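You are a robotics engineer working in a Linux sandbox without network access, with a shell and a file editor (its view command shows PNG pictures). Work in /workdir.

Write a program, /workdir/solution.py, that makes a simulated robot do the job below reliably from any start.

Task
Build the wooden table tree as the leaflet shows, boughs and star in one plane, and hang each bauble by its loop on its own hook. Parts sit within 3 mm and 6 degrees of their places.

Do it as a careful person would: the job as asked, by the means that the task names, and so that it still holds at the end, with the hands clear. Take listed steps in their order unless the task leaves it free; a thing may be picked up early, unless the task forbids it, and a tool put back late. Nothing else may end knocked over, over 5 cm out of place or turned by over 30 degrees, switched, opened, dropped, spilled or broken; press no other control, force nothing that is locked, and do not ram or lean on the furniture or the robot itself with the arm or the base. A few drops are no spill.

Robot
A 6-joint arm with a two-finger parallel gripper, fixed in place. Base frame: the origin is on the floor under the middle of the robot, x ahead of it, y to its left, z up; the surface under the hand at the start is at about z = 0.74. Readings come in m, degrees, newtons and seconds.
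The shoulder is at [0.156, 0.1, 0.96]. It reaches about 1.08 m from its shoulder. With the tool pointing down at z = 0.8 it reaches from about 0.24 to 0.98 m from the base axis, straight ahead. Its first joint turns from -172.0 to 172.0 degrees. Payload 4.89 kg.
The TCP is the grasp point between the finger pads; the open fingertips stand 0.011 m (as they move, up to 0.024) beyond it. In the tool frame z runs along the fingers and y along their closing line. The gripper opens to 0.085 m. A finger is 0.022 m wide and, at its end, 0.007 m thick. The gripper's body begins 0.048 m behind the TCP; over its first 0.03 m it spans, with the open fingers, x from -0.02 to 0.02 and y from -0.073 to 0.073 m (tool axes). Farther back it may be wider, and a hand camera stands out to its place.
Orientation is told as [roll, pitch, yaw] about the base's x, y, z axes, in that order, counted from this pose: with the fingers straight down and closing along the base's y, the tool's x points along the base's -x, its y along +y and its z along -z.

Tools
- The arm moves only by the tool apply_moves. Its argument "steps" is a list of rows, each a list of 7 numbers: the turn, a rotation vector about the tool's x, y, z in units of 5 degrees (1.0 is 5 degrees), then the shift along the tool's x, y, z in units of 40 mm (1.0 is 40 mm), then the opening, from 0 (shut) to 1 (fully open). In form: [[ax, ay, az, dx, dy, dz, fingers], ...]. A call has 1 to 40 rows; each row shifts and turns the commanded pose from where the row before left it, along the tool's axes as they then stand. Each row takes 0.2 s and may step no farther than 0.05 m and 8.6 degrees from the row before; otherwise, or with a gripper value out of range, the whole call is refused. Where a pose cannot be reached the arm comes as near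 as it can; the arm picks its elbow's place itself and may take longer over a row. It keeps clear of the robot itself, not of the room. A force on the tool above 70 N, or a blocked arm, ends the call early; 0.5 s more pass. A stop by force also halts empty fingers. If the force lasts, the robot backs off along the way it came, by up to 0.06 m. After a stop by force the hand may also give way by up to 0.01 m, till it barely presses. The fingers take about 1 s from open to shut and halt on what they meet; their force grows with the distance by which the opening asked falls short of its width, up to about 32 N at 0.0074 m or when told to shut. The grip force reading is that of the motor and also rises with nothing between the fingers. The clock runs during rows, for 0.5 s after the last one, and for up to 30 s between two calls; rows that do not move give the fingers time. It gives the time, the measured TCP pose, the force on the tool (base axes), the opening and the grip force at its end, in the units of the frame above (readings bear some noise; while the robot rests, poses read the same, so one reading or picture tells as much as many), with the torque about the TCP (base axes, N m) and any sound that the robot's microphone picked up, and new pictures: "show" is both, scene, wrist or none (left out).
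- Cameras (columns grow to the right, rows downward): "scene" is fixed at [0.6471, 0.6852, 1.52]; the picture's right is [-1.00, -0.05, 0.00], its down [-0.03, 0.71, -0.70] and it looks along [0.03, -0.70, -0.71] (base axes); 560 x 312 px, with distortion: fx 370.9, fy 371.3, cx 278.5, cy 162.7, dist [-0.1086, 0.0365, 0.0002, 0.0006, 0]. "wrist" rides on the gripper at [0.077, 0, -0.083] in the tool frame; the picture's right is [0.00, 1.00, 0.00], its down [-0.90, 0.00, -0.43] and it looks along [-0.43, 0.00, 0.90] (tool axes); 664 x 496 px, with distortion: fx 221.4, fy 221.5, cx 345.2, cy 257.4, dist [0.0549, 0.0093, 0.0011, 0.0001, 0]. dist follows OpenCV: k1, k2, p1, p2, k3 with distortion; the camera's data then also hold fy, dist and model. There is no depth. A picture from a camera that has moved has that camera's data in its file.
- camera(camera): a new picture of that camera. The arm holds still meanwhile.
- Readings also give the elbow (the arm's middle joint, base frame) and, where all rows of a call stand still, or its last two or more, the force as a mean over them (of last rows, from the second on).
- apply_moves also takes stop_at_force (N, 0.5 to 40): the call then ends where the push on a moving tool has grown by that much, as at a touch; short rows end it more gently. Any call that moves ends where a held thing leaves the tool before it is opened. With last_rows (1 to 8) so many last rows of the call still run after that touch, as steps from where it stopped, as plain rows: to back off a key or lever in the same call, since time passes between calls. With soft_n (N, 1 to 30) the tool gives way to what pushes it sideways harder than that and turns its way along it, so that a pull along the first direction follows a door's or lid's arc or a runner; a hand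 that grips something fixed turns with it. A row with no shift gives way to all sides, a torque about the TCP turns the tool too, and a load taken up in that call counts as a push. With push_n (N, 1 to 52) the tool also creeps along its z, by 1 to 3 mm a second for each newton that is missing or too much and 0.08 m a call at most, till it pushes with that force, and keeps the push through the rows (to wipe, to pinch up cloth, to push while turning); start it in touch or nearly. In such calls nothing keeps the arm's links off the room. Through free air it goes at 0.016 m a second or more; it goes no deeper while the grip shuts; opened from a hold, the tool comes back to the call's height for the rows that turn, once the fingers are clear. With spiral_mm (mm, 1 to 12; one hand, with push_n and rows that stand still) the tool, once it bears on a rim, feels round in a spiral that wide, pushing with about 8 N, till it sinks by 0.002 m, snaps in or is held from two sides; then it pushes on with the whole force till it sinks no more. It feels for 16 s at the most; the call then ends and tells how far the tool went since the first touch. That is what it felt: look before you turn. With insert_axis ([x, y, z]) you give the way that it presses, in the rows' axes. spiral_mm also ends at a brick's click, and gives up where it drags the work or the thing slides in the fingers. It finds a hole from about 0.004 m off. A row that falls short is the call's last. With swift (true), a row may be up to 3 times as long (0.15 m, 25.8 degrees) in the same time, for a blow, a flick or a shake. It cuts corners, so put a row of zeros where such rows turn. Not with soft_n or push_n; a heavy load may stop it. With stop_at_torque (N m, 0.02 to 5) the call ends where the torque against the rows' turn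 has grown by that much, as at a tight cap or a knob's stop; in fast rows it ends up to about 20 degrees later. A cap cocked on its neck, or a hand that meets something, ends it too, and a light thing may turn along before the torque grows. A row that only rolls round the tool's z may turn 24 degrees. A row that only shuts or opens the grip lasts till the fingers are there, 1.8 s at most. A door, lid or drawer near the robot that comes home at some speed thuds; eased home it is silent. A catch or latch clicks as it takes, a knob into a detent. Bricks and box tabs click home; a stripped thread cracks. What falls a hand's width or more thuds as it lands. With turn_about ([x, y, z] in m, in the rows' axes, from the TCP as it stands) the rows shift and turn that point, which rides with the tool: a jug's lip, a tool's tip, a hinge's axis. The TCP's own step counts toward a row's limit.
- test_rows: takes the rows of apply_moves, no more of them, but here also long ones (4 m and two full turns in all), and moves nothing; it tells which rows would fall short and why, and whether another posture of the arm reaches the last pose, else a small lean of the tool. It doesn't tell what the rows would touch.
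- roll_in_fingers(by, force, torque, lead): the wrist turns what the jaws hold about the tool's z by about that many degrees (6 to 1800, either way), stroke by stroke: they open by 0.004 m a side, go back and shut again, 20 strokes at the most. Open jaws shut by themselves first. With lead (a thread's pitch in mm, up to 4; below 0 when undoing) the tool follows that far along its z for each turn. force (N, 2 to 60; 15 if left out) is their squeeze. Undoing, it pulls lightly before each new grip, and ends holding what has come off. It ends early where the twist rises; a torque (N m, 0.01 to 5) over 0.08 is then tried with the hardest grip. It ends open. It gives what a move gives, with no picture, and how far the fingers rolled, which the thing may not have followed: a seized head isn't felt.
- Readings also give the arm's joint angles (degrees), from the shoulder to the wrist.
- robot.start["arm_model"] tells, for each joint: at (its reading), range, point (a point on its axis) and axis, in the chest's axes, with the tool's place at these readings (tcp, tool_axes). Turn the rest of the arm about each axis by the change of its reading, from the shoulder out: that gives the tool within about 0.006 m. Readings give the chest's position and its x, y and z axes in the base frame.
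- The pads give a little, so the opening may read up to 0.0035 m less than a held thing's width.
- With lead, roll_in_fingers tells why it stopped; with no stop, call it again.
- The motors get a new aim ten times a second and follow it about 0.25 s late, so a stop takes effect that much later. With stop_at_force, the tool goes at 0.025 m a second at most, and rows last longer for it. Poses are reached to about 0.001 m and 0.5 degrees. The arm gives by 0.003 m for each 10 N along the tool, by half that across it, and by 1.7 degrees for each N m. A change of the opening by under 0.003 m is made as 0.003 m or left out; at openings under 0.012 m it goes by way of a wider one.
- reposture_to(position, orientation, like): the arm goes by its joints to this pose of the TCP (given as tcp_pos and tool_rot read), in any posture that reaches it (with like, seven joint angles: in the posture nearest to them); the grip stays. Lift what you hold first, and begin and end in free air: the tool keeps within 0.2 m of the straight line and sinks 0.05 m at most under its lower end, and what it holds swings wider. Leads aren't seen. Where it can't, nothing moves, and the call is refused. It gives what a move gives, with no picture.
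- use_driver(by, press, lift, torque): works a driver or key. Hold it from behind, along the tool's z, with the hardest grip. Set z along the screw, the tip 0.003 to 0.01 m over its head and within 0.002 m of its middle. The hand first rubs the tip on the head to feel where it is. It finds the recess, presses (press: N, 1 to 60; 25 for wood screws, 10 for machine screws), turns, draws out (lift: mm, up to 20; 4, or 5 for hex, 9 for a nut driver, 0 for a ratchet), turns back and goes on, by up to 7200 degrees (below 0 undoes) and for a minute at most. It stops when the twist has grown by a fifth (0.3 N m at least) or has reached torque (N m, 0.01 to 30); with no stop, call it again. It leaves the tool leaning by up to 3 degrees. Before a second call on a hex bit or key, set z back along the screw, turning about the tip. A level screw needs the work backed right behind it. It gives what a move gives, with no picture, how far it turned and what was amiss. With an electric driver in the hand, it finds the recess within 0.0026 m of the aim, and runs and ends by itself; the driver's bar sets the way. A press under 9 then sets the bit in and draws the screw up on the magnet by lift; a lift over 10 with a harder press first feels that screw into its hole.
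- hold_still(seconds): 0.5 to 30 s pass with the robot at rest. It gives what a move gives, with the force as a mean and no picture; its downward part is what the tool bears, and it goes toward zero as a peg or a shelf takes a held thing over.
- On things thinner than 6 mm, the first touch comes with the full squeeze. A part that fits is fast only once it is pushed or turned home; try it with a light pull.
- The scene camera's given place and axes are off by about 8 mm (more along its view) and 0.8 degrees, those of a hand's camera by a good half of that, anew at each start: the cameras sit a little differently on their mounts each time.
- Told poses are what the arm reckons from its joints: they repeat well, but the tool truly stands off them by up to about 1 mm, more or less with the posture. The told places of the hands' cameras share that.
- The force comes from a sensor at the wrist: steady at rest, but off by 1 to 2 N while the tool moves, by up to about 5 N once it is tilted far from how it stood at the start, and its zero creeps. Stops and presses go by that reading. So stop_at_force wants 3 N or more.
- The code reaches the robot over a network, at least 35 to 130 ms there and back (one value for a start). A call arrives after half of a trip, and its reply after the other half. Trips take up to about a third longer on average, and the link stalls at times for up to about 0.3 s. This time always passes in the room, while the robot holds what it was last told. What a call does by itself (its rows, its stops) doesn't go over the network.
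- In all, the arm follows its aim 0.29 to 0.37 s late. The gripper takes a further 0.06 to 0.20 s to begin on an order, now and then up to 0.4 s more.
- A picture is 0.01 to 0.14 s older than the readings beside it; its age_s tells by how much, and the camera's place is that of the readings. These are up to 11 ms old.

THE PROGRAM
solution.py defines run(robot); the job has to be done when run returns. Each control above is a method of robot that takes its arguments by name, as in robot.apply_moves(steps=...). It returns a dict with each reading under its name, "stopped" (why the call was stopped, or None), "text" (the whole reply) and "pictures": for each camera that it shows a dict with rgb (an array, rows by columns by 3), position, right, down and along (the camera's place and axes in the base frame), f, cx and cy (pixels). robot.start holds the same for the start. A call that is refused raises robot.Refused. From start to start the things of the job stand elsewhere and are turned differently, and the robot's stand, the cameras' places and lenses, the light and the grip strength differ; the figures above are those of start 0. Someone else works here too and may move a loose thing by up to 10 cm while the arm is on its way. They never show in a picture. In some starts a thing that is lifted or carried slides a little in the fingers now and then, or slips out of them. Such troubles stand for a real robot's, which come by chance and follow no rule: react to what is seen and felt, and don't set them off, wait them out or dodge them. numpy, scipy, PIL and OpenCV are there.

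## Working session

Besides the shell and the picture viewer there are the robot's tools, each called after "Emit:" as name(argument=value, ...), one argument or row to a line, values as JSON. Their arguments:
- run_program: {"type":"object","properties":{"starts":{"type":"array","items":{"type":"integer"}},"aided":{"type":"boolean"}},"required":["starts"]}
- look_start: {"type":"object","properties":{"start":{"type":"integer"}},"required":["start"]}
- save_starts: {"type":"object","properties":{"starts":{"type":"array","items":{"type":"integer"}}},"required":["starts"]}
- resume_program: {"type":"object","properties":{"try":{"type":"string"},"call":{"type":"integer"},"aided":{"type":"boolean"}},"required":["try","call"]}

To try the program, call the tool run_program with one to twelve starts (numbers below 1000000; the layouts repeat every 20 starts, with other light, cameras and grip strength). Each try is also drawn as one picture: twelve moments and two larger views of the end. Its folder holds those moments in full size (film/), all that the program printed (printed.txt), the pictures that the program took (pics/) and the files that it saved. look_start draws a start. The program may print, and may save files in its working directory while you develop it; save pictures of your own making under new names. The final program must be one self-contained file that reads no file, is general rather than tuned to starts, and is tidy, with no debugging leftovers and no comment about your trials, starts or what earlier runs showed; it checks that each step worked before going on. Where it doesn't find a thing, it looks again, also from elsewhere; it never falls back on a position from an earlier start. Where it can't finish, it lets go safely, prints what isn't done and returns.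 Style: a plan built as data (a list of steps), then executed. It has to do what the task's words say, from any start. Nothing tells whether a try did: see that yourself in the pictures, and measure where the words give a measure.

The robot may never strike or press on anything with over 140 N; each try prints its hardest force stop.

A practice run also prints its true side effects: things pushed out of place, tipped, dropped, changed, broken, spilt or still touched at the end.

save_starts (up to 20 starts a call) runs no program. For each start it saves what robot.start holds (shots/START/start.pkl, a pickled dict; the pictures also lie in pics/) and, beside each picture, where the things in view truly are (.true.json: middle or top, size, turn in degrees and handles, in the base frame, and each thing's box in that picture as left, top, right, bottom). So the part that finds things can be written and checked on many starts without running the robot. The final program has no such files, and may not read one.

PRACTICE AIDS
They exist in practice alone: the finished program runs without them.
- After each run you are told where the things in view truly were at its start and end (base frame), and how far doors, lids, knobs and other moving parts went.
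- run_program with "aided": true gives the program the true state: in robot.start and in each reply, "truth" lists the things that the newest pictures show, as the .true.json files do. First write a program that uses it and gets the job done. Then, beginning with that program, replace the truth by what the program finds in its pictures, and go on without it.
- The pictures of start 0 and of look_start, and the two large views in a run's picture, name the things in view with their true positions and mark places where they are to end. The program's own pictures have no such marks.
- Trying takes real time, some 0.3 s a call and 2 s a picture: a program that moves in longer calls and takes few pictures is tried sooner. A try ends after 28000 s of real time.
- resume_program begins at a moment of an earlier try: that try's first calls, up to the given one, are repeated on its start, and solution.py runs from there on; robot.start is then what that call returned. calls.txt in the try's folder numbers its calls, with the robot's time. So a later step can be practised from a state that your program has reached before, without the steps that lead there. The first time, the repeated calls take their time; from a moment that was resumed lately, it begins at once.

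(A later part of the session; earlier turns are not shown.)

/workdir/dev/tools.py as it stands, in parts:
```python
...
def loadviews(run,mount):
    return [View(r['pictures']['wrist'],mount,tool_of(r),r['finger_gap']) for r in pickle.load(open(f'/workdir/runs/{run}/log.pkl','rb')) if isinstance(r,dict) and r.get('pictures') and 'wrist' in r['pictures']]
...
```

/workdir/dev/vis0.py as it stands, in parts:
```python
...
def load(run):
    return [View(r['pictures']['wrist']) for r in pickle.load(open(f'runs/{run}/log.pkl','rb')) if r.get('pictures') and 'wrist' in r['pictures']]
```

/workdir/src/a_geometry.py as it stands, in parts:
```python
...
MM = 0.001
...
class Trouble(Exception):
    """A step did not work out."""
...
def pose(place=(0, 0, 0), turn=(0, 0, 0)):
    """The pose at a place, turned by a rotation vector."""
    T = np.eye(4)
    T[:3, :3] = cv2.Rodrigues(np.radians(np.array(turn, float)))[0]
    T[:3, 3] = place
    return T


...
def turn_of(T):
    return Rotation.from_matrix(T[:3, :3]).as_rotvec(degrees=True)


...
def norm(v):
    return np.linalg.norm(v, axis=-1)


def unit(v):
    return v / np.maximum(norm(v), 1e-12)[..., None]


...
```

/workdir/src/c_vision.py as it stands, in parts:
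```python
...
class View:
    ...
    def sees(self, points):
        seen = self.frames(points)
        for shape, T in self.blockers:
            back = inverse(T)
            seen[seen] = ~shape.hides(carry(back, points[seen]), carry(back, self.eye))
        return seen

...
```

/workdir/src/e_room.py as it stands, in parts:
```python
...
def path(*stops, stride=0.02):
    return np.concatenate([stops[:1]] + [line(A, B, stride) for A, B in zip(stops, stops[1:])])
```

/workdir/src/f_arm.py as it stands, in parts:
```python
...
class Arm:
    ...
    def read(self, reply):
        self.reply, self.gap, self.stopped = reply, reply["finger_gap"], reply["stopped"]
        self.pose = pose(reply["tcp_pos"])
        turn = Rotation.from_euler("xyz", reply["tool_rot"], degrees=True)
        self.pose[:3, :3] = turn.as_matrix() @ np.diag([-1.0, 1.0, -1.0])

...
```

View /workdir/v/a.png

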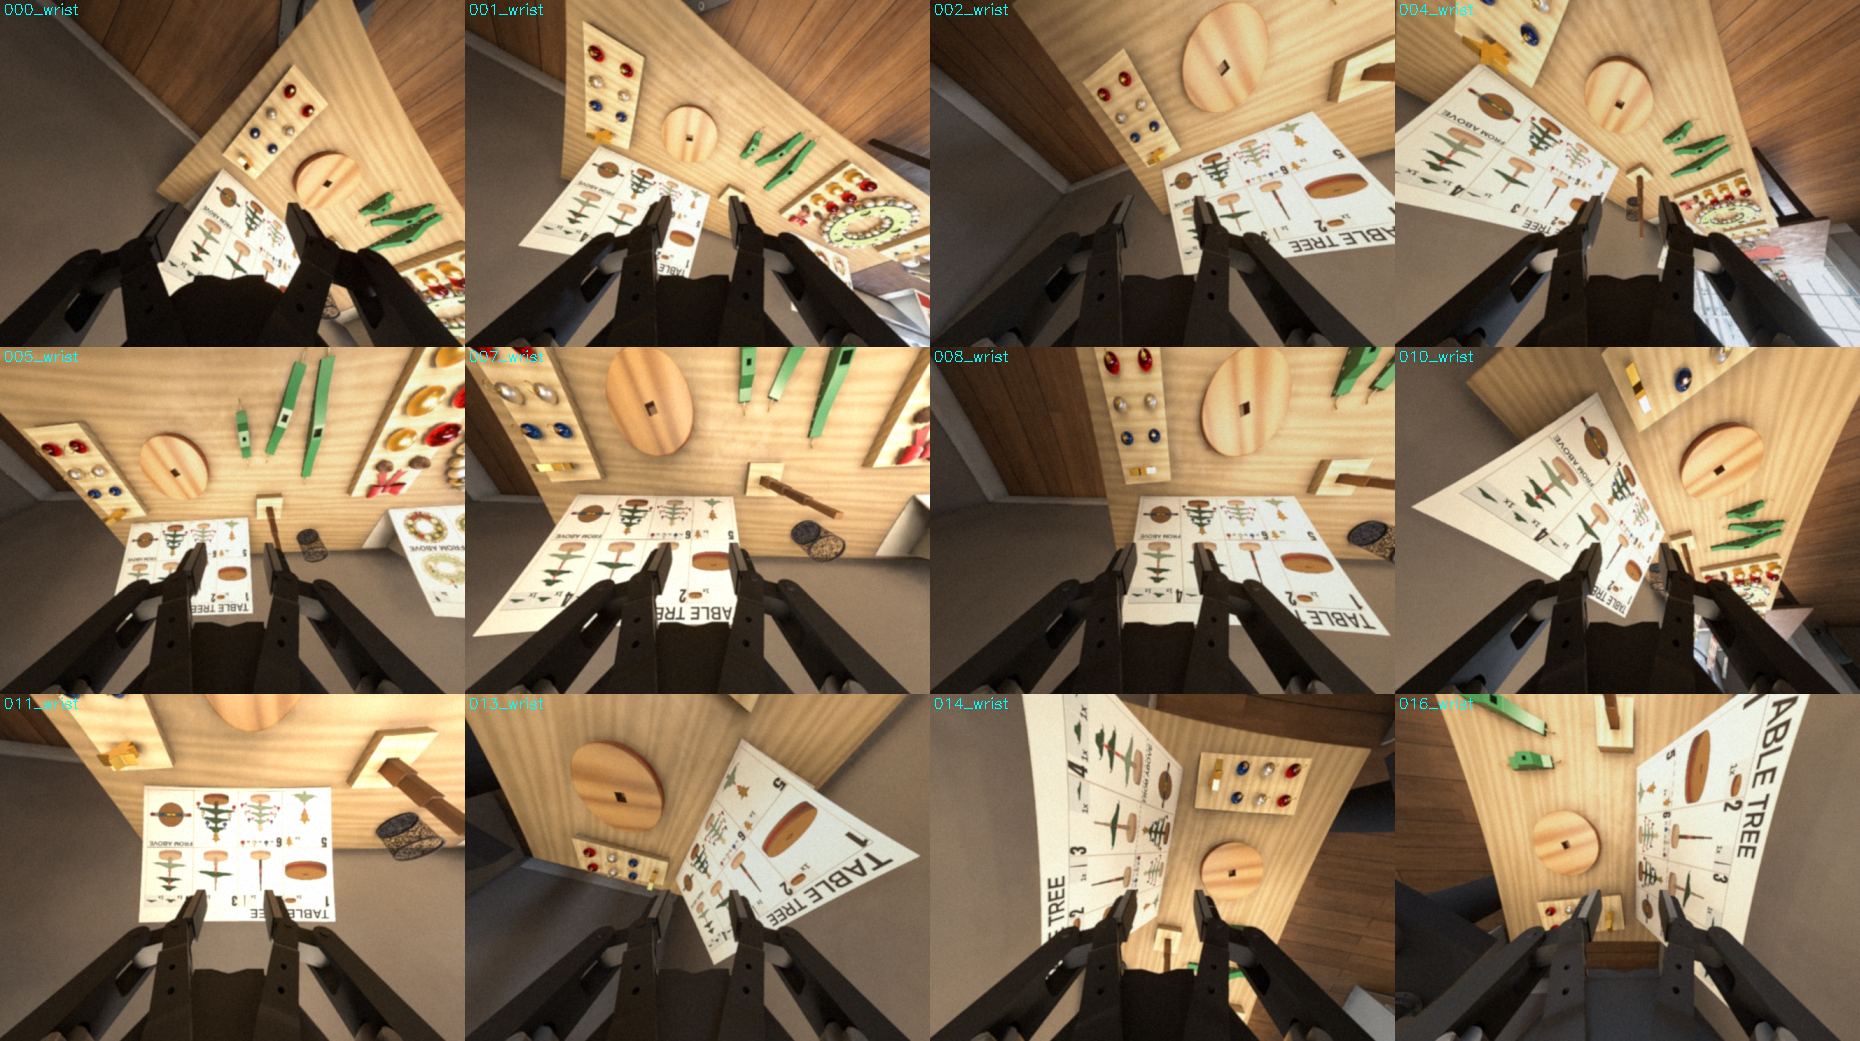

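Emit:
run_program(
  starts=[2,5,6,7,8,9,10,11],
  aided=true,
)

```text
start 2: the program ran to its end; ended at 39 s after 11 calls; force stops 0; side effects: none; picture: runs/008_start2/film.png
truly, at the start (base frame, m): round tree foot middle [0.62, -0.054, 0.758], turned -74.0 degrees; stepped tree trunk middle [0.805, 0.011, 0.878], turned -133.0 degrees; tree star middle [0.564, -0.31, 0.802], turned -135.0 degrees; long fir bough middle [0.856, 0.173, 0.757], turned -51.0 degrees; looped red bauble middle [0.459, -0.164, 0.785], turned -135.0 degrees; looped red bauble middle [0.416, -0.207, 0.785], turned -135.0 degrees; medium fir bough middle [0.77, 0.167, 0.757], turned -45.0 degrees; looped silver bauble middle [0.498, -0.204, 0.785], turned -135.0 degrees; looped silver bauble middle [0.456, -0.246, 0.785], turned -135.0 degrees; short fir bough middle [0.662, 0.164, 0.757], turned -59.0 degrees; looped blue bauble middle [0.538, -0.243, 0.785], turned -135.0 degrees; looped blue bauble middle [0.496, -0.286, 0.785], turned -135.0 degrees; dimpled bauble board middle [0.498, -0.245, 0.753], turned -135.0 degrees; tree leaflet middle [0.796, -0.29, 0.873], turned -135.0 degrees; trunk holder block middle [0.805, 0.011, 0.755], turned -133.0 degrees
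truly, at the end (base frame, m): round tree foot middle [0.62, -0.054, 0.758], turned -74.0 degrees; stepped tree trunk middle [0.805, 0.011, 0.878], turned -133.0 degrees; tree star middle [0.564, -0.31, 0.802], turned -135.0 degrees; long fir bough middle [0.856, 0.173, 0.757], turned -51.0 degrees; looped red bauble middle [0.459, -0.164, 0.785], turned -135.0 degrees; looped red bauble middle [0.416, -0.207, 0.785], turned -135.0 degrees; medium fir bough middle [0.77, 0.167, 0.757], turned -45.0 degrees; looped silver bauble middle [0.498, -0.204, 0.785], turned -135.0 degrees; looped silver bauble middle [0.456, -0.246, 0.785], turned -135.0 degrees; short fir bough middle [0.662, 0.164, 0.757], turned -59.0 degrees; looped blue bauble middle [0.538, -0.243, 0.785], turned -135.0 degrees; looped blue bauble middle [0.496, -0.286, 0.785], turned -135.0 degrees; tree leaflet middle [0.796, -0.29, 0.873], turned -135.0 degrees; dimpled bauble board middle [0.498, -0.245, 0.753], turned -135.0 degrees; trunk holder block middle [0.805, 0.011, 0.755], turned -133.0 degrees
12 39.5

start 5: the program ran to its end; ended at 42 s after 11 calls; force stops 0; side effects: none; picture: runs/008_start5/film.png
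truly, at the start (base frame, m): round tree foot middle [0.33, -0.472, 0.758], turned 138.0 degrees; stepped tree trunk middle [0.524, -0.571, 0.878], turned -151.0 degrees; tree star middle [0.132, -0.665, 0.802], turned -173.0 degrees; long fir bough middle [0.723, -0.547, 0.757], turned -113.0 degrees; looped red bauble middle [0.14, -0.486, 0.785], turned -173.0 degrees; looped red bauble middle [0.08, -0.493, 0.785], turned -173.0 degrees; medium fir bough middle [0.63, -0.469, 0.757], turned -90.0 degrees; looped silver bauble middle [0.147, -0.542, 0.785], turned -173.0 degrees; looped silver bauble middle [0.087, -0.549, 0.785], turned -173.0 degrees; short fir bough middle [0.533, -0.404, 0.757], turned 72.0 degrees; looped blue bauble middle [0.154, -0.597, 0.785], turned -173.0 degrees; looped blue bauble middle [0.094, -0.605, 0.785], turned -173.0 degrees; dimpled bauble board middle [0.12, -0.574, 0.753], turned -173.0 degrees; tree leaflet middle [0.308, -0.819, 0.873], turned 180.0 degrees; trunk holder block middle [0.524, -0.571, 0.755], turned -151.0 degrees
truly, at the end (base frame, m): round tree foot middle [0.33, -0.472, 0.758], turned 138.0 degrees; stepped tree trunk middle [0.524, -0.571, 0.878], turned -151.0 degrees; tree star middle [0.132, -0.665, 0.802], turned -173.0 degrees; long fir bough middle [0.723, -0.547, 0.757], turned -113.0 degrees; looped red bauble middle [0.14, -0.486, 0.785], turned -173.0 degrees; looped red bauble middle [0.08, -0.493, 0.785], turned -173.0 degrees; medium fir bough middle [0.63, -0.469, 0.757], turned -90.0 degrees; looped silver bauble middle [0.147, -0.542, 0.785], turned -173.0 degrees; looped silver bauble middle [0.087, -0.549, 0.785], turned -173.0 degrees; short fir bough middle [0.533, -0.404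, 0.757], turned 72.0 degrees; looped blue bauble middle [0.154, -0.597, 0.785], turned -173.0 degrees; looped blue bauble middle [0.094, -0.605, 0.785], turned -173.0 degrees; tree leaflet middle [0.308, -0.819, 0.873], turned 180.0 degrees; dimpled bauble board middle [0.12, -0.574, 0.753], turned -173.0 degrees; trunk holder block middle [0.524, -0.571, 0.755], turned -151.0 degrees
12 42.0

start 6: the program ran to its end; ended at 40 s after 11 calls; force stops 0; side effects: none; picture: runs/008_start6/film.png
truly, at the start (base frame, m): round tree foot middle [0.629, -0.082, 0.758], turned -87.0 degrees; stepped tree trunk middle [0.852, 0.022, 0.878], turned -142.0 degrees; tree star middle [0.487, -0.27, 0.802], turned -144.0 degrees; long fir bough middle [0.843, 0.247, 0.757], turned -41.0 degrees; looped red bauble middle [0.408, -0.109, 0.785], turned -144.0 degrees; looped red bauble middle [0.359, -0.145, 0.785], turned -144.0 degrees; medium fir bough middle [0.752, 0.176, 0.757], turned 124.0 degrees; looped silver bauble middle [0.441, -0.155, 0.785], turned -144.0 degrees; looped silver bauble middle [0.392, -0.19, 0.785], turned -144.0 degrees; short fir bough middle [0.692, 0.149, 0.757], turned -44.0 degrees; looped blue bauble middle [0.474, -0.2, 0.785], turned -144.0 degrees; looped blue bauble middle [0.425, -0.235, 0.785], turned -144.0 degrees; dimpled bauble board middle [0.433, -0.196, 0.753], turned -144.0 degrees; tree leaflet middle [0.781, -0.294, 0.873], turned -135.0 degrees
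truly, at the end (base frame, m): round tree foot middle [0.629, -0.082, 0.758], turned -87.0 degrees; stepped tree trunk middle [0.852, 0.022, 0.878], turned -142.0 degrees; tree star middle [0.487, -0.27, 0.802], turned -144.0 degrees; long fir bough middle [0.843, 0.247, 0.757], turned -41.0 degrees; looped red bauble middle [0.408, -0.109, 0.785], turned -144.0 degrees; looped red bauble middle [0.359, -0.145, 0.785], turned -144.0 degrees; medium fir bough middle [0.752, 0.176, 0.757], turned 124.0 degrees; looped silver bauble middle [0.441, -0.155, 0.785], turned -144.0 degrees; looped silver bauble middle [0.392, -0.19, 0.785], turned -144.0 degrees; short fir bough middle [0.692, 0.149, 0.757], turned -44.0 degrees; looped blue bauble middle [0.474, -0.2, 0.785], turned -144.0 degrees; looped blue bauble middle [0.425, -0.235, 0.785], turned -144.0 degrees; tree leaflet middle [0.781, -0.294, 0.873], turned -135.0 degrees; dimpled bauble board middle [0.433, -0.196, 0.753], turned -144.0 degrees; trunk holder block middle [0.852, 0.022, 0.755], turned -142.0 degrees
12 40.3

start 7: the program ran to its end; ended at 40 s after 11 calls; force stops 0; side effects: none; picture: runs/008_start7/film.png
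truly, at the start (base frame, m): round tree foot middle [0.554, -0.084, 0.758], turned -19.0 degrees; stepped tree trunk middle [0.833, -0.005, 0.878], turned -152.0 degrees; tree star middle [0.475, -0.347, 0.802], turned -131.0 degrees; long fir bough middle [0.832, 0.209, 0.757], turned 111.0 degrees; looped red bauble middle [0.361, -0.209, 0.785], turned -131.0 degrees; looped red bauble middle [0.321, -0.254, 0.785], turned -131.0 degrees; medium fir bough middle [0.713, 0.158, 0.757], turned -32.0 degrees; looped silver bauble middle [0.403, -0.246, 0.785], turned -131.0 degrees; looped silver bauble middle [0.364, -0.291, 0.785], turned -131.0 degrees; short fir bough middle [0.654, 0.04, 0.757], turned -36.0 degrees; looped blue bauble middle [0.445, -0.282, 0.785], turned -131.0 degrees; looped blue bauble middle [0.406, -0.328, 0.785], turned -131.0 degrees; tree leaflet middle [0.73, -0.344, 0.873], turned -137.0 degrees; dimpled bauble board middle [0.405, -0.287, 0.753], turned -131.0 degrees
truly, at the end (base frame, m): round tree foot middle [0.554, -0.084, 0.758], turned -19.0 degrees; stepped tree trunk middle [0.833, -0.005, 0.878], turned -152.0 degrees; tree star middle [0.475, -0.347, 0.802], turned -131.0 degrees; long fir bough middle [0.832, 0.209, 0.757], turned 111.0 degrees; looped red bauble middle [0.361, -0.209, 0.785], turned -131.0 degrees; looped red bauble middle [0.321, -0.254, 0.785], turned -131.0 degrees; medium fir bough middle [0.713, 0.158, 0.757], turned -32.0 degrees; looped silver bauble middle [0.403, -0.246, 0.785], turned -131.0 degrees; looped silver bauble middle [0.364, -0.291, 0.785], turned -131.0 degrees; short fir bough middle [0.654, 0.04, 0.757], turned -36.0 degrees; looped blue bauble middle [0.445, -0.282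, 0.785], turned -131.0 degrees; looped blue bauble middle [0.406, -0.328, 0.785], turned -131.0 degrees; tree leaflet middle [0.73, -0.344, 0.873], turned -137.0 degrees; dimpled bauble board middle [0.405, -0.287, 0.753], turned -131.0 degrees
12 40.3

start 8: the program ran to its end; ended at 41 s after 11 calls; force stops 0; side effects: none; picture: runs/008_start8/film.png
truly, at the start (base frame, m): round tree foot middle [0.647, -0.015, 0.758], turned -138.0 degrees; stepped tree trunk middle [0.945, -0.035, 0.878], turned -142.0 degrees; tree star middle [0.488, -0.224, 0.802], turned -145.0 degrees; long fir bough middle [0.859, 0.255, 0.757], turned -52.0 degrees; looped red bauble middle [0.411, -0.062, 0.785], turned -145.0 degrees; looped red bauble middle [0.361, -0.097, 0.785], turned -145.0 degrees; medium fir bough middle [0.83, 0.171, 0.757], turned -55.0 degrees; looped silver bauble middle [0.443, -0.108, 0.785], turned -145.0 degrees; looped silver bauble middle [0.394, -0.143, 0.785], turned -145.0 degrees; short fir bough middle [0.692, 0.141, 0.757], turned -58.0 degrees; looped blue bauble middle [0.475, -0.154, 0.785], turned -145.0 degrees; looped blue bauble middle [0.426, -0.188, 0.785], turned -145.0 degrees
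truly, at the end (base frame, m): round tree foot middle [0.647, -0.015, 0.758], turned -138.0 degrees; stepped tree trunk middle [0.945, -0.035, 0.878], turned -142.0 degrees; tree star middle [0.488, -0.224, 0.802], turned -145.0 degrees; long fir bough middle [0.859, 0.255, 0.757], turned -52.0 degrees; looped red bauble middle [0.411, -0.062, 0.785], turned -145.0 degrees; looped red bauble middle [0.361, -0.097, 0.785], turned -145.0 degrees; medium fir bough middle [0.83, 0.171, 0.757], turned -55.0 degrees; looped silver bauble middle [0.443, -0.108, 0.785], turned -145.0 degrees; looped silver bauble middle [0.394, -0.143, 0.785], turned -145.0 degrees; short fir bough middle [0.692, 0.141, 0.757], turned -58.0 degrees; looped blue bauble middle [0.475, -0.154, 0.785], turned -145.0 degrees; looped blue bauble middle [0.426, -0.188, 0.785], turned -145.0 degrees; tree leaflet middle [0.746, -0.242, 0.873], turned -128.0 degrees; dimpled bauble board middle [0.435, -0.149, 0.753], turned -145.0 degrees
12 41.4

start 9: the program ran to its end; ended at 40 s after 11 calls; force stops 0; side effects: none; picture: runs/008_start9/film.png
truly, at the start (base frame, m): round tree foot middle [0.633, -0.118, 0.758], turned -68.0 degrees; stepped tree trunk middle [0.822, -0.04, 0.878], turned -130.0 degrees; tree star middle [0.54, -0.307, 0.802], turned -137.0 degrees; long fir bough middle [0.893, 0.156, 0.757], turned -38.0 degrees; looped red bauble middle [0.44, -0.158, 0.785], turned -137.0 degrees; looped red bauble middle [0.396, -0.199, 0.785], turned -137.0 degrees; medium fir bough middle [0.813, 0.114, 0.757], turned -29.0 degrees; looped silver bauble middle [0.478, -0.199, 0.785], turned -137.0 degrees; looped silver bauble middle [0.435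, -0.24, 0.785], turned -137.0 degrees; short fir bough middle [0.581, 0.084, 0.757], turned 29.0 degrees; looped blue bauble middle [0.517, -0.239, 0.785], turned -137.0 degrees; looped blue bauble middle [0.473, -0.281, 0.785], turned -137.0 degrees; dimpled bauble board middle [0.476, -0.24, 0.753], turned -137.0 degrees
truly, at the end (base frame, m): round tree foot middle [0.633, -0.118, 0.758], turned -68.0 degrees; stepped tree trunk middle [0.822, -0.04, 0.878], turned -130.0 degrees; tree star middle [0.54, -0.307, 0.802], turned -137.0 degrees; long fir bough middle [0.893, 0.156, 0.757], turned -38.0 degrees; looped red bauble middle [0.44, -0.158, 0.785], turned -137.0 degrees; looped red bauble middle [0.396, -0.199, 0.785], turned -137.0 degrees; medium fir bough middle [0.813, 0.114, 0.757], turned -29.0 degrees; looped silver bauble middle [0.478, -0.199, 0.785], turned -137.0 degrees; looped silver bauble middle [0.435, -0.24, 0.785], turned -137.0 degrees; short fir bough middle [0.581, 0.084, 0.757], turned 29.0 degrees; looped blue bauble middle [0.517, -0.239, 0.785], turned -137.0 degrees; looped blue bauble middle [0.473, -0.281, 0.785], turned -137.0 degrees; tree leaflet middle [0.796, -0.29, 0.873], turned -135.0 degrees; trunk holder block middle [0.822, -0.04, 0.755], turned -130.0 degrees; dimpled bauble board middle [0.476, -0.24, 0.753], turned -137.0 degrees
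12 39.8

start 10: the program ran to its end; ended at 41 s after 11 calls; force stops 0; side effects: none; picture: runs/008_start10/film.png
truly, at the start (base frame, m): round tree foot middle [0.553, -0.127, 0.758], turned -51.0 degrees; stepped tree trunk middle [0.899, -0.095, 0.878], turned -107.0 degrees; tree star middle [0.453, -0.309, 0.802], turned -135.0 degrees; long fir bough middle [0.965, 0.091, 0.757], turned -46.0 degrees; looped red bauble middle [0.348, -0.163, 0.785], turned -135.0 degrees; looped red bauble middle [0.306, -0.206, 0.785], turned -135.0 degrees; medium fir bough middle [0.782, 0.116, 0.757], turned 164.0 degrees; looped silver bauble middle [0.388, -0.203, 0.785], turned -135.0 degrees; looped silver bauble middle [0.346, -0.245, 0.785], turned -135.0 degrees; short fir bough middle [0.715, 0.008, 0.757], turned -36.0 degrees; looped blue bauble middle [0.428, -0.242, 0.785], turned -135.0 degrees; looped blue bauble middle [0.385, -0.285, 0.785], turned -135.0 degrees
truly, at the end (base frame, m): round tree foot middle [0.553, -0.127, 0.758], turned -51.0 degrees; stepped tree trunk middle [0.899, -0.095, 0.878], turned -107.0 degrees; tree star middle [0.453, -0.309, 0.802], turned -135.0 degrees; long fir bough middle [0.965, 0.091, 0.757], turned -46.0 degrees; looped red bauble middle [0.348, -0.163, 0.785], turned -135.0 degrees; looped red bauble middle [0.306, -0.206, 0.785], turned -135.0 degrees; medium fir bough middle [0.782, 0.116, 0.757], turned 164.0 degrees; looped silver bauble middle [0.388, -0.203, 0.785], turned -135.0 degrees; looped silver bauble middle [0.346, -0.245, 0.785], turned -135.0 degrees; short fir bough middle [0.715, 0.008, 0.757], turned -36.0 degrees; looped blue bauble middle [0.428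, -0.242, 0.785], turned -135.0 degrees; looped blue bauble middle [0.385, -0.285, 0.785], turned -135.0 degrees; tree leaflet middle [0.737, -0.367, 0.873], turned -139.0 degrees; dimpled bauble board middle [0.387, -0.244, 0.753], turned -135.0 degrees
12 41.3

start 11: the program ran to its end; ended at 42 s after 11 calls; force stops 0; side effects: none; picture: runs/008_start11/film.png
truly, at the start (base frame, m): round tree foot middle [0.653, -0.21, 0.758], turned 177.0 degrees; stepped tree trunk middle [0.888, -0.113, 0.878], turned -172.0 degrees; tree star middle [0.526, -0.384, 0.802], turned -137.0 degrees; long fir bough middle [0.942, 0.04, 0.757], turned -55.0 degrees; looped red bauble middle [0.427, -0.234, 0.785], turned -137.0 degrees; looped red bauble middle [0.384, -0.275, 0.785], turned -137.0 degrees; medium fir bough middle [0.761, 0.075, 0.757], turned -45.0 degrees; looped silver bauble middle [0.466, -0.275, 0.785], turned -137.0 degrees; looped silver bauble middle [0.422, -0.316, 0.785], turned -137.0 degrees; short fir bough middle [0.696, 0.013, 0.757], turned 168.0 degrees; looped blue bauble middle [0.504, -0.316, 0.785], turned -137.0 degrees; looped blue bauble middle [0.46, -0.357, 0.785], turned -137.0 degrees
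truly, at the end (base frame, m): round tree foot middle [0.653, -0.21, 0.758], turned 177.0 degrees; stepped tree trunk middle [0.888, -0.113, 0.878], turned -172.0 degrees; tree star middle [0.526, -0.384, 0.802], turned -137.0 degrees; long fir bough middle [0.942, 0.04, 0.757], turned -55.0 degrees; looped red bauble middle [0.427, -0.234, 0.785], turned -137.0 degrees; looped red bauble middle [0.384, -0.275, 0.785], turned -137.0 degrees; medium fir bough middle [0.761, 0.075, 0.757], turned -45.0 degrees; looped silver bauble middle [0.466, -0.275, 0.785], turned -137.0 degrees; looped silver bauble middle [0.422, -0.316, 0.785], turned -137.0 degrees; short fir bough middle [0.696, 0.013, 0.757], turned 168.0 degrees; looped blue bauble middle [0.504, -0.316, 0.785], turned -137.0 degrees; looped blue bauble middle [0.46, -0.357, 0.785], turned -137.0 degrees; tree leaflet middle [0.774, -0.431, 0.873], turned -136.0 degrees; dimpled bauble board middle [0.463, -0.317, 0.753], turned -137.0 degrees
12 42.1
```

Emit:
run_program(
  starts=[12,13,14,15,16,17,18,19],
  aided=true,
)

```text
start 12: the program ran to its end; ended at 40 s after 11 calls; force stops 0; side effects: none; picture: runs/009_start12/film.png
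truly, at the start (base frame, m): round tree foot middle [0.652, -0.094, 0.758], turned -167.0 degrees; stepped tree trunk middle [0.952, -0.072, 0.878], turned -163.0 degrees; tree star middle [0.582, -0.317, 0.802], turned -119.0 degrees; long fir bough middle [0.898, 0.166, 0.757], turned -30.0 degrees; looped red bauble middle [0.442, -0.204, 0.785], turned -119.0 degrees; looped red bauble middle [0.412, -0.257, 0.785], turned -119.0 degrees; medium fir bough middle [0.863, 0.092, 0.757], turned -45.0 degrees; looped silver bauble middle [0.491, -0.232, 0.785], turned -119.0 degrees; looped silver bauble middle [0.461, -0.284, 0.785], turned -119.0 degrees; short fir bough middle [0.722, 0.077, 0.757], turned -37.0 degrees; looped blue bauble middle [0.539, -0.259, 0.785], turned -119.0 degrees; looped blue bauble middle [0.51, -0.311, 0.785], turned -119.0 degrees; dimpled bauble board middle [0.501, -0.272, 0.753], turned -119.0 degrees; tree leaflet middle [0.799, -0.363, 0.873], turned -132.0 degrees
truly, at the end (base frame, m): round tree foot middle [0.652, -0.094, 0.758], turned -167.0 degrees; stepped tree trunk middle [0.952, -0.072, 0.878], turned -163.0 degrees; tree star middle [0.582, -0.317, 0.802], turned -119.0 degrees; long fir bough middle [0.898, 0.166, 0.757], turned -30.0 degrees; looped red bauble middle [0.442, -0.204, 0.785], turned -119.0 degrees; looped red bauble middle [0.412, -0.257, 0.785], turned -119.0 degrees; medium fir bough middle [0.863, 0.092, 0.757], turned -45.0 degrees; looped silver bauble middle [0.491, -0.232, 0.785], turned -119.0 degrees; looped silver bauble middle [0.461, -0.284, 0.785], turned -119.0 degrees; short fir bough middle [0.722, 0.077, 0.757], turned -37.0 degrees; looped blue bauble middle [0.539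, -0.259, 0.785], turned -119.0 degrees; looped blue bauble middle [0.51, -0.311, 0.785], turned -119.0 degrees; tree leaflet middle [0.799, -0.363, 0.873], turned -132.0 degrees; dimpled bauble board middle [0.501, -0.272, 0.753], turned -119.0 degrees
12 39.8

start 13: the program ran to its end; ended at 41 s after 11 calls; force stops 0; side effects: none; picture: runs/009_start13/film.png
truly, at the start (base frame, m): round tree foot middle [0.273, -0.503, 0.758], turned -162.0 degrees; stepped tree trunk middle [0.474, -0.698, 0.878], turned -168.0 degrees; tree star middle [0.054, -0.553, 0.802], turned 180.0 degrees; long fir bough middle [0.577, -0.542, 0.757], turned 97.0 degrees; looped red bauble middle [0.084, -0.376, 0.785], turned 180.0 degrees; looped red bauble middle [0.024, -0.376, 0.785], turned 180.0 degrees; medium fir bough middle [0.506, -0.512, 0.757], turned -95.0 degrees; looped silver bauble middle [0.084, -0.432, 0.785], turned 180.0 degrees; looped silver bauble middle [0.024, -0.432, 0.785], turned 180.0 degrees; short fir bough middle [0.424, -0.469, 0.757], turned -102.0 degrees; looped blue bauble middle [0.084, -0.488, 0.785], turned 180.0 degrees; looped blue bauble middle [0.024, -0.488, 0.785], turned 180.0 degrees; dimpled bauble board middle [0.054, -0.461, 0.753], turned 180.0 degrees; tree leaflet middle [0.167, -0.782, 0.873], turned 177.0 degrees; trunk holder block middle [0.474, -0.698, 0.755], turned -168.0 degrees
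truly, at the end (base frame, m): round tree foot middle [0.273, -0.503, 0.758], turned -162.0 degrees; stepped tree trunk middle [0.474, -0.698, 0.878], turned -168.0 degrees; tree star middle [0.054, -0.553, 0.802], turned 180.0 degrees; long fir bough middle [0.577, -0.542, 0.757], turned 97.0 degrees; looped red bauble middle [0.084, -0.376, 0.785], turned 180.0 degrees; looped red bauble middle [0.024, -0.376, 0.785], turned 180.0 degrees; medium fir bough middle [0.506, -0.512, 0.757], turned -95.0 degrees; looped silver bauble middle [0.084, -0.432, 0.785], turned 180.0 degrees; looped silver bauble middle [0.024, -0.432, 0.785], turned 180.0 degrees; short fir bough middle [0.424, -0.469, 0.757], turned -102.0 degrees; looped blue bauble middle [0.084, -0.488, 0.785], turned 180.0 degrees; looped blue bauble middle [0.024, -0.488, 0.785], turned 180.0 degrees; tree leaflet middle [0.167, -0.782, 0.873], turned 177.0 degrees; dimpled bauble board middle [0.054, -0.461, 0.753], turned 180.0 degrees
12 41.2

start 14: the program ran to its end; ended at 40 s after 11 calls; force stops 0; side effects: none; picture: runs/009_start14/film.png
truly, at the start (base frame, m): round tree foot middle [0.586, -0.226, 0.758], turned -111.0 degrees; stepped tree trunk middle [0.835, -0.094, 0.878], turned -132.0 degrees; tree star middle [0.428, -0.386, 0.802], turned -134.0 degrees; long fir bough middle [0.841, 0.131, 0.757], turned -34.0 degrees; looped red bauble middle [0.322, -0.241, 0.785], turned -134.0 degrees; looped red bauble middle [0.28, -0.284, 0.785], turned -134.0 degrees; medium fir bough middle [0.717, 0.094, 0.757], turned 115.0 degrees; looped silver bauble middle [0.362, -0.28, 0.785], turned -134.0 degrees; looped silver bauble middle [0.32, -0.323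, 0.785], turned -134.0 degrees; short fir bough middle [0.655, -0.083, 0.757], turned -43.0 degrees; looped blue bauble middle [0.402, -0.319, 0.785], turned -134.0 degrees; looped blue bauble middle [0.36, -0.362, 0.785], turned -134.0 degrees; dimpled bauble board middle [0.362, -0.322, 0.753], turned -134.0 degrees; tree leaflet middle [0.761, -0.397, 0.873], turned -135.0 degrees
truly, at the end (base frame, m): round tree foot middle [0.586, -0.226, 0.758], turned -111.0 degrees; stepped tree trunk middle [0.835, -0.094, 0.878], turned -132.0 degrees; tree star middle [0.428, -0.386, 0.802], turned -134.0 degrees; long fir bough middle [0.841, 0.131, 0.757], turned -34.0 degrees; looped red bauble middle [0.322, -0.241, 0.785], turned -134.0 degrees; looped red bauble middle [0.28, -0.284, 0.785], turned -134.0 degrees; medium fir bough middle [0.717, 0.094, 0.757], turned 115.0 degrees; looped silver bauble middle [0.362, -0.28, 0.785], turned -134.0 degrees; looped silver bauble middle [0.32, -0.323, 0.785], turned -134.0 degrees; short fir bough middle [0.655, -0.083, 0.757], turned -43.0 degrees; looped blue bauble middle [0.402, -0.319, 0.785], turned -134.0 degrees; looped blue bauble middle [0.36, -0.362, 0.785], turned -134.0 degrees; tree leaflet middle [0.761, -0.397, 0.873], turned -135.0 degrees; trunk holder block middle [0.835, -0.094, 0.755], turned -132.0 degrees
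12 39.6

start 15: the program ran to its end; ended at 40 s after 11 calls; force stops 0; side effects: none; picture: runs/009_start15/film.png
truly, at the start (base frame, m): round tree foot middle [0.542, -0.163, 0.758], turned -33.0 degrees; stepped tree trunk middle [0.854, -0.099, 0.878], turned -107.0 degrees; tree star middle [0.505, -0.425, 0.802], turned -135.0 degrees; long fir bough middle [0.848, 0.062, 0.757], turned 130.0 degrees; looped red bauble middle [0.401, -0.279, 0.785], turned -135.0 degrees; looped red bauble middle [0.358, -0.321, 0.785], turned -135.0 degrees; medium fir bough middle [0.729, 0.044, 0.757], turned 122.0 degrees; looped silver bauble middle [0.44, -0.318, 0.785], turned -135.0 degrees; looped silver bauble middle [0.398, -0.361, 0.785], turned -135.0 degrees; short fir bough middle [0.69, -0.103, 0.757], turned 142.0 degrees; looped blue bauble middle [0.48, -0.358, 0.785], turned -135.0 degrees; looped blue bauble middle [0.437, -0.4, 0.785], turned -135.0 degrees; dimpled bauble board middle [0.44, -0.36, 0.753], turned -135.0 degrees
truly, at the end (base frame, m): round tree foot middle [0.542, -0.163, 0.758], turned -33.0 degrees; stepped tree trunk middle [0.854, -0.099, 0.878], turned -107.0 degrees; tree star middle [0.505, -0.425, 0.802], turned -135.0 degrees; long fir bough middle [0.848, 0.062, 0.757], turned 130.0 degrees; looped red bauble middle [0.401, -0.279, 0.785], turned -135.0 degrees; looped red bauble middle [0.358, -0.321, 0.785], turned -135.0 degrees; medium fir bough middle [0.729, 0.044, 0.757], turned 122.0 degrees; looped silver bauble middle [0.44, -0.318, 0.785], turned -135.0 degrees; looped silver bauble middle [0.398, -0.361, 0.785], turned -135.0 degrees; short fir bough middle [0.69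, -0.103, 0.757], turned 142.0 degrees; looped blue bauble middle [0.48, -0.358, 0.785], turned -135.0 degrees; looped blue bauble middle [0.437, -0.4, 0.785], turned -135.0 degrees; tree leaflet middle [0.743, -0.424, 0.873], turned -135.0 degrees; dimpled bauble board middle [0.44, -0.36, 0.753], turned -135.0 degrees
12 40.4

start 16: the program ran to its end; ended at 42 s after 11 calls; force stops 0; side effects: none; picture: runs/009_start16/film.png
truly, at the start (base frame, m): round tree foot middle [0.657, -0.023, 0.758], turned 145.0 degrees; stepped tree trunk middle [0.876, 0.04, 0.878], turned -141.0 degrees; tree star middle [0.548, -0.283, 0.802], turned -157.0 degrees; long fir bough middle [0.999, 0.208, 0.757], turned 137.0 degrees; looped red bauble middle [0.505, -0.109, 0.785], turned -157.0 degrees; looped red bauble middle [0.45, -0.133, 0.785], turned -157.0 degrees; medium fir bough middle [0.875, 0.204, 0.757], turned -43.0 degrees; looped silver bauble middle [0.527, -0.16, 0.785], turned -157.0 degrees; looped silver bauble middle [0.472, -0.184, 0.785], turned -157.0 degrees; short fir bough middle [0.726, 0.144, 0.757], turned -39.0 degrees; looped blue bauble middle [0.55, -0.212, 0.785], turned -157.0 degrees; looped blue bauble middle [0.495, -0.235, 0.785], turned -157.0 degrees
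truly, at the end (base frame, m): round tree foot middle [0.657, -0.023, 0.758], turned 145.0 degrees; stepped tree trunk middle [0.876, 0.04, 0.878], turned -141.0 degrees; tree star middle [0.548, -0.283, 0.802], turned -157.0 degrees; long fir bough middle [0.999, 0.208, 0.757], turned 137.0 degrees; looped red bauble middle [0.505, -0.109, 0.785], turned -157.0 degrees; looped red bauble middle [0.45, -0.133, 0.785], turned -157.0 degrees; medium fir bough middle [0.875, 0.204, 0.757], turned -43.0 degrees; looped silver bauble middle [0.527, -0.16, 0.785], turned -157.0 degrees; looped silver bauble middle [0.472, -0.184, 0.785], turned -157.0 degrees; short fir bough middle [0.726, 0.144, 0.757], turned -39.0 degrees; looped blue bauble middle [0.55, -0.212, 0.785], turned -157.0 degrees; looped blue bauble middle [0.495, -0.235, 0.785], turned -157.0 degrees; tree leaflet middle [0.832, -0.255, 0.873], turned -135.0 degrees; trunk holder block middle [0.876, 0.04, 0.755], turned -141.0 degrees; dimpled bauble board middle [0.511, -0.199, 0.753], turned -157.0 degrees
12 41.8

start 17: the program ran to its end; ended at 33 s after 10 calls; force stops 0; side effects: none; picture: runs/009_start17/film.png
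truly, at the start (base frame, m): round tree foot middle [0.629, -0.006, 0.758], turned -78.0 degrees; stepped tree trunk middle [0.777, 0.176, 0.878], turned -87.0 degrees; tree star middle [0.723, -0.198, 0.802], turned -73.0 degrees; long fir bough middle [0.67, 0.347, 0.757], turned -11.0 degrees; looped red bauble middle [0.545, -0.222, 0.785], turned -73.0 degrees; looped red bauble middle [0.563, -0.279, 0.785], turned -73.0 degrees; medium fir bough middle [0.606, 0.253, 0.757], turned 5.0 degrees; looped silver bauble middle [0.599, -0.205, 0.785], turned -73.0 degrees; looped silver bauble middle [0.616, -0.263, 0.785], turned -73.0 degrees; short fir bough middle [0.576, 0.179, 0.757], turned 178.0 degrees; looped blue bauble middle [0.652, -0.189, 0.785], turned -73.0 degrees; looped blue bauble middle [0.67, -0.246, 0.785], turned -73.0 degrees; dimpled bauble board middle [0.635, -0.225, 0.753], turned -73.0 degrees; trunk holder block middle [0.777, 0.176, 0.755], turned -87.0 degrees
truly, at the end (base frame, m): round tree foot middle [0.629, -0.006, 0.758], turned -78.0 degrees; stepped tree trunk middle [0.777, 0.176, 0.878], turned -87.0 degrees; tree star middle [0.723, -0.198, 0.802], turned -73.0 degrees; long fir bough middle [0.67, 0.347, 0.757], turned -11.0 degrees; looped red bauble middle [0.545, -0.222, 0.785], turned -73.0 degrees; looped red bauble middle [0.563, -0.279, 0.785], turned -73.0 degrees; medium fir bough middle [0.606, 0.253, 0.757], turned 5.0 degrees; looped silver bauble middle [0.599, -0.205, 0.785], turned -73.0 degrees; looped silver bauble middle [0.616, -0.263, 0.785], turned -73.0 degrees; short fir bough middle [0.576, 0.179, 0.757], turned 178.0 degrees; looped blue bauble middle [0.652, -0.189, 0.785], turned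 -73.0 degrees; looped blue bauble middle [0.67, -0.246, 0.785], turned -73.0 degrees; tree leaflet middle [0.941, -0.111, 0.873], turned -88.0 degrees; dimpled bauble board middle [0.635, -0.225, 0.753], turned -73.0 degrees; trunk holder block middle [0.777, 0.176, 0.755], turned -87.0 degrees
skip -90 [-21.  45.  33.  75.  81.  67.]
12 33.1

start 18: the program ran to its end; ended at 40 s after 11 calls; force stops 0; side effects: none; picture: runs/009_start18/film.png
truly, at the start (base frame, m): round tree foot middle [0.602, -0.197, 0.758], turned -47.0 degrees; stepped tree trunk middle [0.772, -0.113, 0.878], turned -155.0 degrees; tree star middle [0.494, -0.421, 0.802], turned -135.0 degrees; long fir bough middle [0.877, 0.018, 0.757], turned -52.0 degrees; looped red bauble middle [0.389, -0.275, 0.785], turned -135.0 degrees; looped red bauble middle [0.347, -0.318, 0.785], turned -135.0 degrees; medium fir bough middle [0.751, 0.052, 0.757], turned -45.0 degrees; looped silver bauble middle [0.429, -0.315, 0.785], turned -135.0 degrees; looped silver bauble middle [0.386, -0.357, 0.785], turned -135.0 degrees; short fir bough middle [0.583, 0.028, 0.757], turned 99.0 degrees; looped blue bauble middle [0.468, -0.354, 0.785], turned -135.0 degrees; looped blue bauble middle [0.426, -0.397, 0.785], turned -135.0 degrees; dimpled bauble board middle [0.428, -0.357, 0.753], turned -135.0 degrees; tree leaflet middle [0.761, -0.397, 0.873], turned -135.0 degrees; trunk holder block middle [0.772, -0.113, 0.755], turned -155.0 degrees
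truly, at the end (base frame, m): round tree foot middle [0.602, -0.197, 0.758], turned -47.0 degrees; stepped tree trunk middle [0.772, -0.113, 0.878], turned -155.0 degrees; tree star middle [0.494, -0.421, 0.802], turned -135.0 degrees; long fir bough middle [0.877, 0.018, 0.757], turned -52.0 degrees; looped red bauble middle [0.389, -0.275, 0.785], turned -135.0 degrees; looped red bauble middle [0.347, -0.318, 0.785], turned -135.0 degrees; medium fir bough middle [0.751, 0.052, 0.757], turned -45.0 degrees; looped silver bauble middle [0.429, -0.315, 0.785], turned -135.0 degrees; looped silver bauble middle [0.386, -0.357, 0.785], turned -135.0 degrees; short fir bough middle [0.583, 0.028, 0.757], turned 99.0 degrees; looped blue bauble middle [0.468, -0.354, 0.785], turned -135.0 degrees; looped blue bauble middle [0.426, -0.397, 0.785], turned -135.0 degrees; tree leaflet middle [0.761, -0.397, 0.873], turned -135.0 degrees; trunk holder block middle [0.772, -0.113, 0.755], turned -155.0 degrees; dimpled bauble board middle [0.428, -0.357, 0.753], turned -135.0 degrees
12 40.4

start 19: the program ran to its end; ended at 25 s after 8 calls; force stops 0; side effects: none; picture: runs/009_start19/film.png
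truly, at the start (base frame, m): round tree foot middle [0.541, -0.544, 0.758], turned 24.0 degrees; stepped tree trunk middle [0.747, -0.42, 0.878], turned -125.0 degrees; tree star middle [0.428, -0.724, 0.802], turned -134.0 degrees; long fir bough middle [0.869, -0.279, 0.757], turned -60.0 degrees; looped red bauble middle [0.322, -0.579, 0.785], turned -134.0 degrees; looped red bauble middle [0.28, -0.622, 0.785], turned -134.0 degrees; medium fir bough middle [0.769, -0.325, 0.757], turned -42.0 degrees; looped silver bauble middle [0.362, -0.618, 0.785], turned -134.0 degrees; looped silver bauble middle [0.321, -0.661, 0.785], turned -134.0 degrees; short fir bough middle [0.584, -0.323, 0.757], turned 172.0 degrees; looped blue bauble middle [0.403, -0.657, 0.785], turned -134.0 degrees; looped blue bauble middle [0.361, -0.7, 0.785], turned -134.0 degrees; capless gold bauble middle [0.807, -0.013, 0.782], turned -135.0 degrees; capless gold bauble middle [0.851, -0.057, 0.782], turned -135.0 degrees; trunk holder block middle [0.747, -0.42, 0.755], turned -125.0 degrees
truly, at the end (base frame, m): round tree foot middle [0.541, -0.544, 0.758], turned 24.0 degrees; stepped tree trunk middle [0.747, -0.42, 0.878], turned -125.0 degrees; tree star middle [0.428, -0.724, 0.802], turned -134.0 degrees; long fir bough middle [0.869, -0.279, 0.757], turned -60.0 degrees; looped red bauble middle [0.322, -0.579, 0.785], turned -134.0 degrees; looped red bauble middle [0.28, -0.622, 0.785], turned -134.0 degrees; medium fir bough middle [0.769, -0.325, 0.757], turned -42.0 degrees; looped silver bauble middle [0.362, -0.618, 0.785], turned -134.0 degrees; looped silver bauble middle [0.321, -0.661, 0.785], turned -134.0 degrees; short fir bough middle [0.584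, -0.323, 0.757], turned 172.0 degrees; looped blue bauble middle [0.403, -0.657, 0.785], turned -134.0 degrees; looped blue bauble middle [0.361, -0.7, 0.785], turned -134.0 degrees; tree leaflet middle [0.67, -0.738, 0.873], turned -136.0 degrees; trunk holder block middle [0.747, -0.42, 0.755], turned -125.0 degrees; dimpled bauble board middle [0.362, -0.66, 0.753], turned -134.0 degrees
skip 0 [-69.  64.   0.  64.  90. -23.]
skip 100 [ -57.   64.    0.   68.   99. -112.]
skip -90 [-63.  64.   0.  61.  80.  73.]
12 24.7
```

```bash
cd /workdir
cat >> dev/tools.py <<'E'
def survey_run(n): return [os.path.basename(p) for p in glob.glob(f'/workdir/runs/00[789]_start{n}')][0]
def survey(n,mount=None): return loadviews(survey_run(n),mount)
def truths(n):
    out={}
    for r in pickle.load(open(f'/workdir/runs/{survey_run(n)}/log.pkl','rb')):
        for t in r.get('truth',[]): out[t['name'],tuple(t['centre'])]=t
    return list(out.values())
def true_of(ts,name): return [t for t in ts if name in t['name']]
E
cat > src/d_calibration.py <<'E'


# ---------------------------------------------------------------- how the hand camera sits on its mount

def features(view):
    grey = cv2.cvtColor(view.image.astype(np.uint8), cv2.COLOR_RGB2GRAY)
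    spots, marks = cv2.SIFT_create(contrastThreshold=0.02, enable_precise_upscale=True).detectAndCompute(grey, None)
    if len(spots) < 2:
        return np.zeros((0, 3)), marks
    rays = view.rays([spot.pt for spot in spots])
    keep = (np.array([spot.size for spot in spots]) < 9) & view.sees(view.eye + 0.5 * rays)
    return rays[keep] @ view.camera[:3, :3], marks[keep]


def calibrate(views):
    """The mount under which rays to the same spot from different views meet, its doubt, and those spots."""
    found, pairs, rays = [features(view) for view in views], [], []
    for (i, (rays_i, marks_i)), (j, (rays_j, marks_j)) in itertools.combinations(enumerate(found), 2):
        if min(len(rays_i), len(rays_j)) > 1 and norm(views[i].eye - views[j].eye) > 0.03:
            for best, second in cv2.BFMatcher().knnMatch(marks_i, marks_j, k=2):
                if best.distance < 0.7 * second.distance:
                    pairs.append((i, j))
                    rays.append((rays_i[best.queryIdx], rays_j[best.trainIdx]))
    if len(pairs) < 50:
        raise Trouble("the pictures have too little in common to check the camera")
    pairs, rays, told = np.array(pairs), np.array(rays), np.array([view.told for view in views])

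    def sights(x):
        cameras = (told @ pose(x[:3] * MM, x[3:]))[pairs]
        return cameras[:, :, :3, 3], np.einsum("nkij,nkj->nki", cameras[:, :, :3, :3], rays)

    def misses(x):
        eyes, ways = sights(x)
        normals = np.cross(unit(eyes[:, 1] - eyes[:, 0])[:, None], ways)
        miss = np.sum(normals[:, 0] * ways[:, 1], 1) / norm(normals.reshape(-1, 6))
        return np.r_[miss * views[0].focal[0], x / (40, 40, 40, 4, 4, 4)]

    x = np.zeros(6)
    for scale in (2.0, 0.6, 0.3):
        solved = least_squares(misses, x, loss="cauchy", f_scale=scale)
        x = solved.x
    eyes, ways = sights(x)
    across = np.cross(ways[:, 0], ways[:, 1])
    depth = np.sum(np.cross(eyes[:, 1] - eyes[:, 0], ways[:, 1]) * across, 1) / norm(across) ** 2
    sound = (np.abs(solved.fun[:-6]) < 0.6) & (depth > 0) & (norm(across) > 0.1)
    doubt = 0.3 * np.sqrt(np.diag(np.linalg.inv(solved.jac.T @ solved.jac)))
    return pose(x[:3] * MM, x[3:]), doubt, (eyes[:, 0] + depth[:, None] * ways[:, 0])[sound]
E
cat > dev/t10.py <<'E'
exec(open('dev/tools.py').read())
import time
v6=lambda M:np.r_[M[:3,3]*1000,turn_of(M)]
out={}
for n in range(20):
    V=survey(n); t=time.time(); M,d,P=calibrate(V); t=time.time()-t; out[n]=(M,P)
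    M1,d1,P1=calibrate(V[:5]); M2,d2,P2=calibrate(V[5:]) if len(V)>9 else (M,d,P)
    print(n,v6(M),d[:3],len(P),'| 0-4',(v6(M1)-v6(M))[:3],d1[:3],len(P1),'| 5-',(v6(M2)-v6(M))[:3],round(t,1))
pickle.dump(out,open('dev/mounts.pkl','wb'))
E
python3 dev/t10.py
```

```text
0 [ 3.   -2.39 -7.64 -0.5   0.01 -0.02] [0.09 0.1  0.08] 3710 | 0-4 [ 1.29 -1.03  0.64] [0.43 0.78 0.57] 737 | 5- [-0.19  0.02  0.04] 1.5
1 [-3.93  0.91 -6.31  0.2  -0.06 -0.24] [0.09 0.13 0.12] 2013 | 0-4 [ 1.03 -0.35  1.44] [0.75 0.72 0.84] 426 | 5- [0.2  0.1  0.17] 1.1
2 [ 0.61 -3.85  3.03  0.19  0.1  -0.3 ] [0.1  0.14 0.1 ] 2609 | 0-4 [ 0.52  0.14 -1.9 ] [0.35 0.74 0.63] 510 | 5- [-0.48  0.29  0.75] 1.0
3 [-0.48  1.01  8.36 -0.16  0.18 -0.13] [0.08 0.1  0.08] 3060 | 0-4 [ 0.79  1.43 -1.01] [0.42 1.29 1.12] 424 | 5- [-0.33  0.22  0.03] 1.2
4 [  5.15   2.95 -10.94  -0.39   0.31  -0.19] [0.09 0.13 0.09] 2922 | 0-4 [ 0.86  1.27 -0.28] [0.56 0.89 0.54] 536 | 5- [ 0.08 -0.22 -0.08] 1.3
5 [-1.89  1.55  1.16  0.19  0.21  0.5 ] [0.08 0.1  0.09] 2766 | 0-4 [ 0.87 -0.23  0.34] [0.59 0.63 0.51] 399 | 5- [ 0.28 -0.22 -0.36] 1.7
6 [-0.14  2.61  7.91  0.25  0.44 -0.05] [0.09 0.12 0.09] 2982 | 0-4 [ 0.87  3.45 -1.28] [0.43 0.83 0.52] 523 | 5- [ 0.15 -0.3   0.11] 1.5
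7 [-2.59  0.91  1.26 -0.51 -0.19 -0.4 ] [0.08 0.1  0.08] 3823 | 0-4 [ 1.52 -0.08  1.48] [0.36 0.46 0.32] 915 | 5- [-0.31  0.52  0.29] 1.1
8 [ 2.05 -1.43  0.89  0.24  0.26  0.12] [0.1  0.13 0.09] 3001 | 0-4 [0.91 0.05 0.3 ] [0.46 0.91 0.58] 570 | 5- [-0.07 -0.39  0.13] 1.2
9 [ 1.39  2.7   0.45 -0.62 -0.22 -0.07] [0.09 0.09 0.09] 3311 | 0-4 [ 0.64  0.91 -0.69] [0.5  0.65 0.52] 480 | 5- [-0.29 -0.19  0.36] 1.5
10 [-0.54  0.08  3.87 -0.52  0.26 -0.42] [0.08 0.12 0.1 ] 2542 | 0-4 [-0.32  0.39 -0.87] [0.72 0.72 0.59] 454 | 5- [-0.26 -0.12  0.44] 1.4
11 [-0.16 -0.17  2.2  -0.24 -0.22  0.02] [0.08 0.11 0.09] 3031 | 0-4 [ 1.34  0.16 -0.73] [0.44 0.88 0.7 ] 431 | 5- [-0.27  0.11 -0.17] 1.3
12 [-4.03  0.13 -3.68 -0.1  -0.03 -0.7 ] [0.1  0.14 0.11] 2016 | 0-4 [ 0.21  1.21 -0.74] [0.43 0.68 0.52] 397 | 5- [ 0.17 -0.17  0.07] 1.1
13 [ 2.04 -1.46 -2.4  -0.24  0.05  0.31] [0.08 0.12 0.11] 1924 | 0-4 [0.27 0.11 0.41] [0.25 0.49 0.45] 306 | 5- [-0.03  0.15  0.49] 1.2
14 [-0.16 -1.81 -4.15  0.03  0.51  0.22] [0.09 0.12 0.1 ] 3052 | 0-4 [ 0.11 -0.13 -1.41] [0.52 0.61 0.4 ] 629 | 5- [0.21 0.1  0.43] 1.5
15 [-0.11  3.39 -3.15 -0.08  0.7  -0.38] [0.09 0.11 0.09] 3490 | 0-4 [ 0.47  3.1  -3.33] [0.51 0.71 0.61] 676 | 5- [-0.53 -0.05 -0.1 ] 1.5
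16 [-0.68  1.75 -3.8  -0.09 -0.03  0.19] [0.09 0.12 0.1 ] 2806 | 0-4 [0.67 1.03 0.05] [0.61 0.94 0.63] 436 | 5- [ 0.05  0.32 -0.04] 1.5
17 [ 1.13  3.53  0.71 -0.14  0.   -0.04] [0.1  0.14 0.11] 1970 | 0-4 [-0.48  1.73 -1.04] [0.38 0.37 0.45] 390 | 5- [-0.36 -0.63  0.09] 1.7
18 [ 1.19  1.26  2.28 -0.21 -0.01 -0.27] [0.09 0.1  0.08] 2896 | 0-4 [ 0.2  -0.15  0.23] [0.43 0.46 0.38] 495 | 5- [-0.12  0.19 -0.01] 1.3
19 [ 5.59  2.81  1.7   0.03 -0.42  0.06] [0.17 0.24 0.15] 1171 | 0-4 [ 1.43 -1.04  1.55] [0.52 1.04 1.  ] 252 | 5- [0. 0. 0.] 1.1
```

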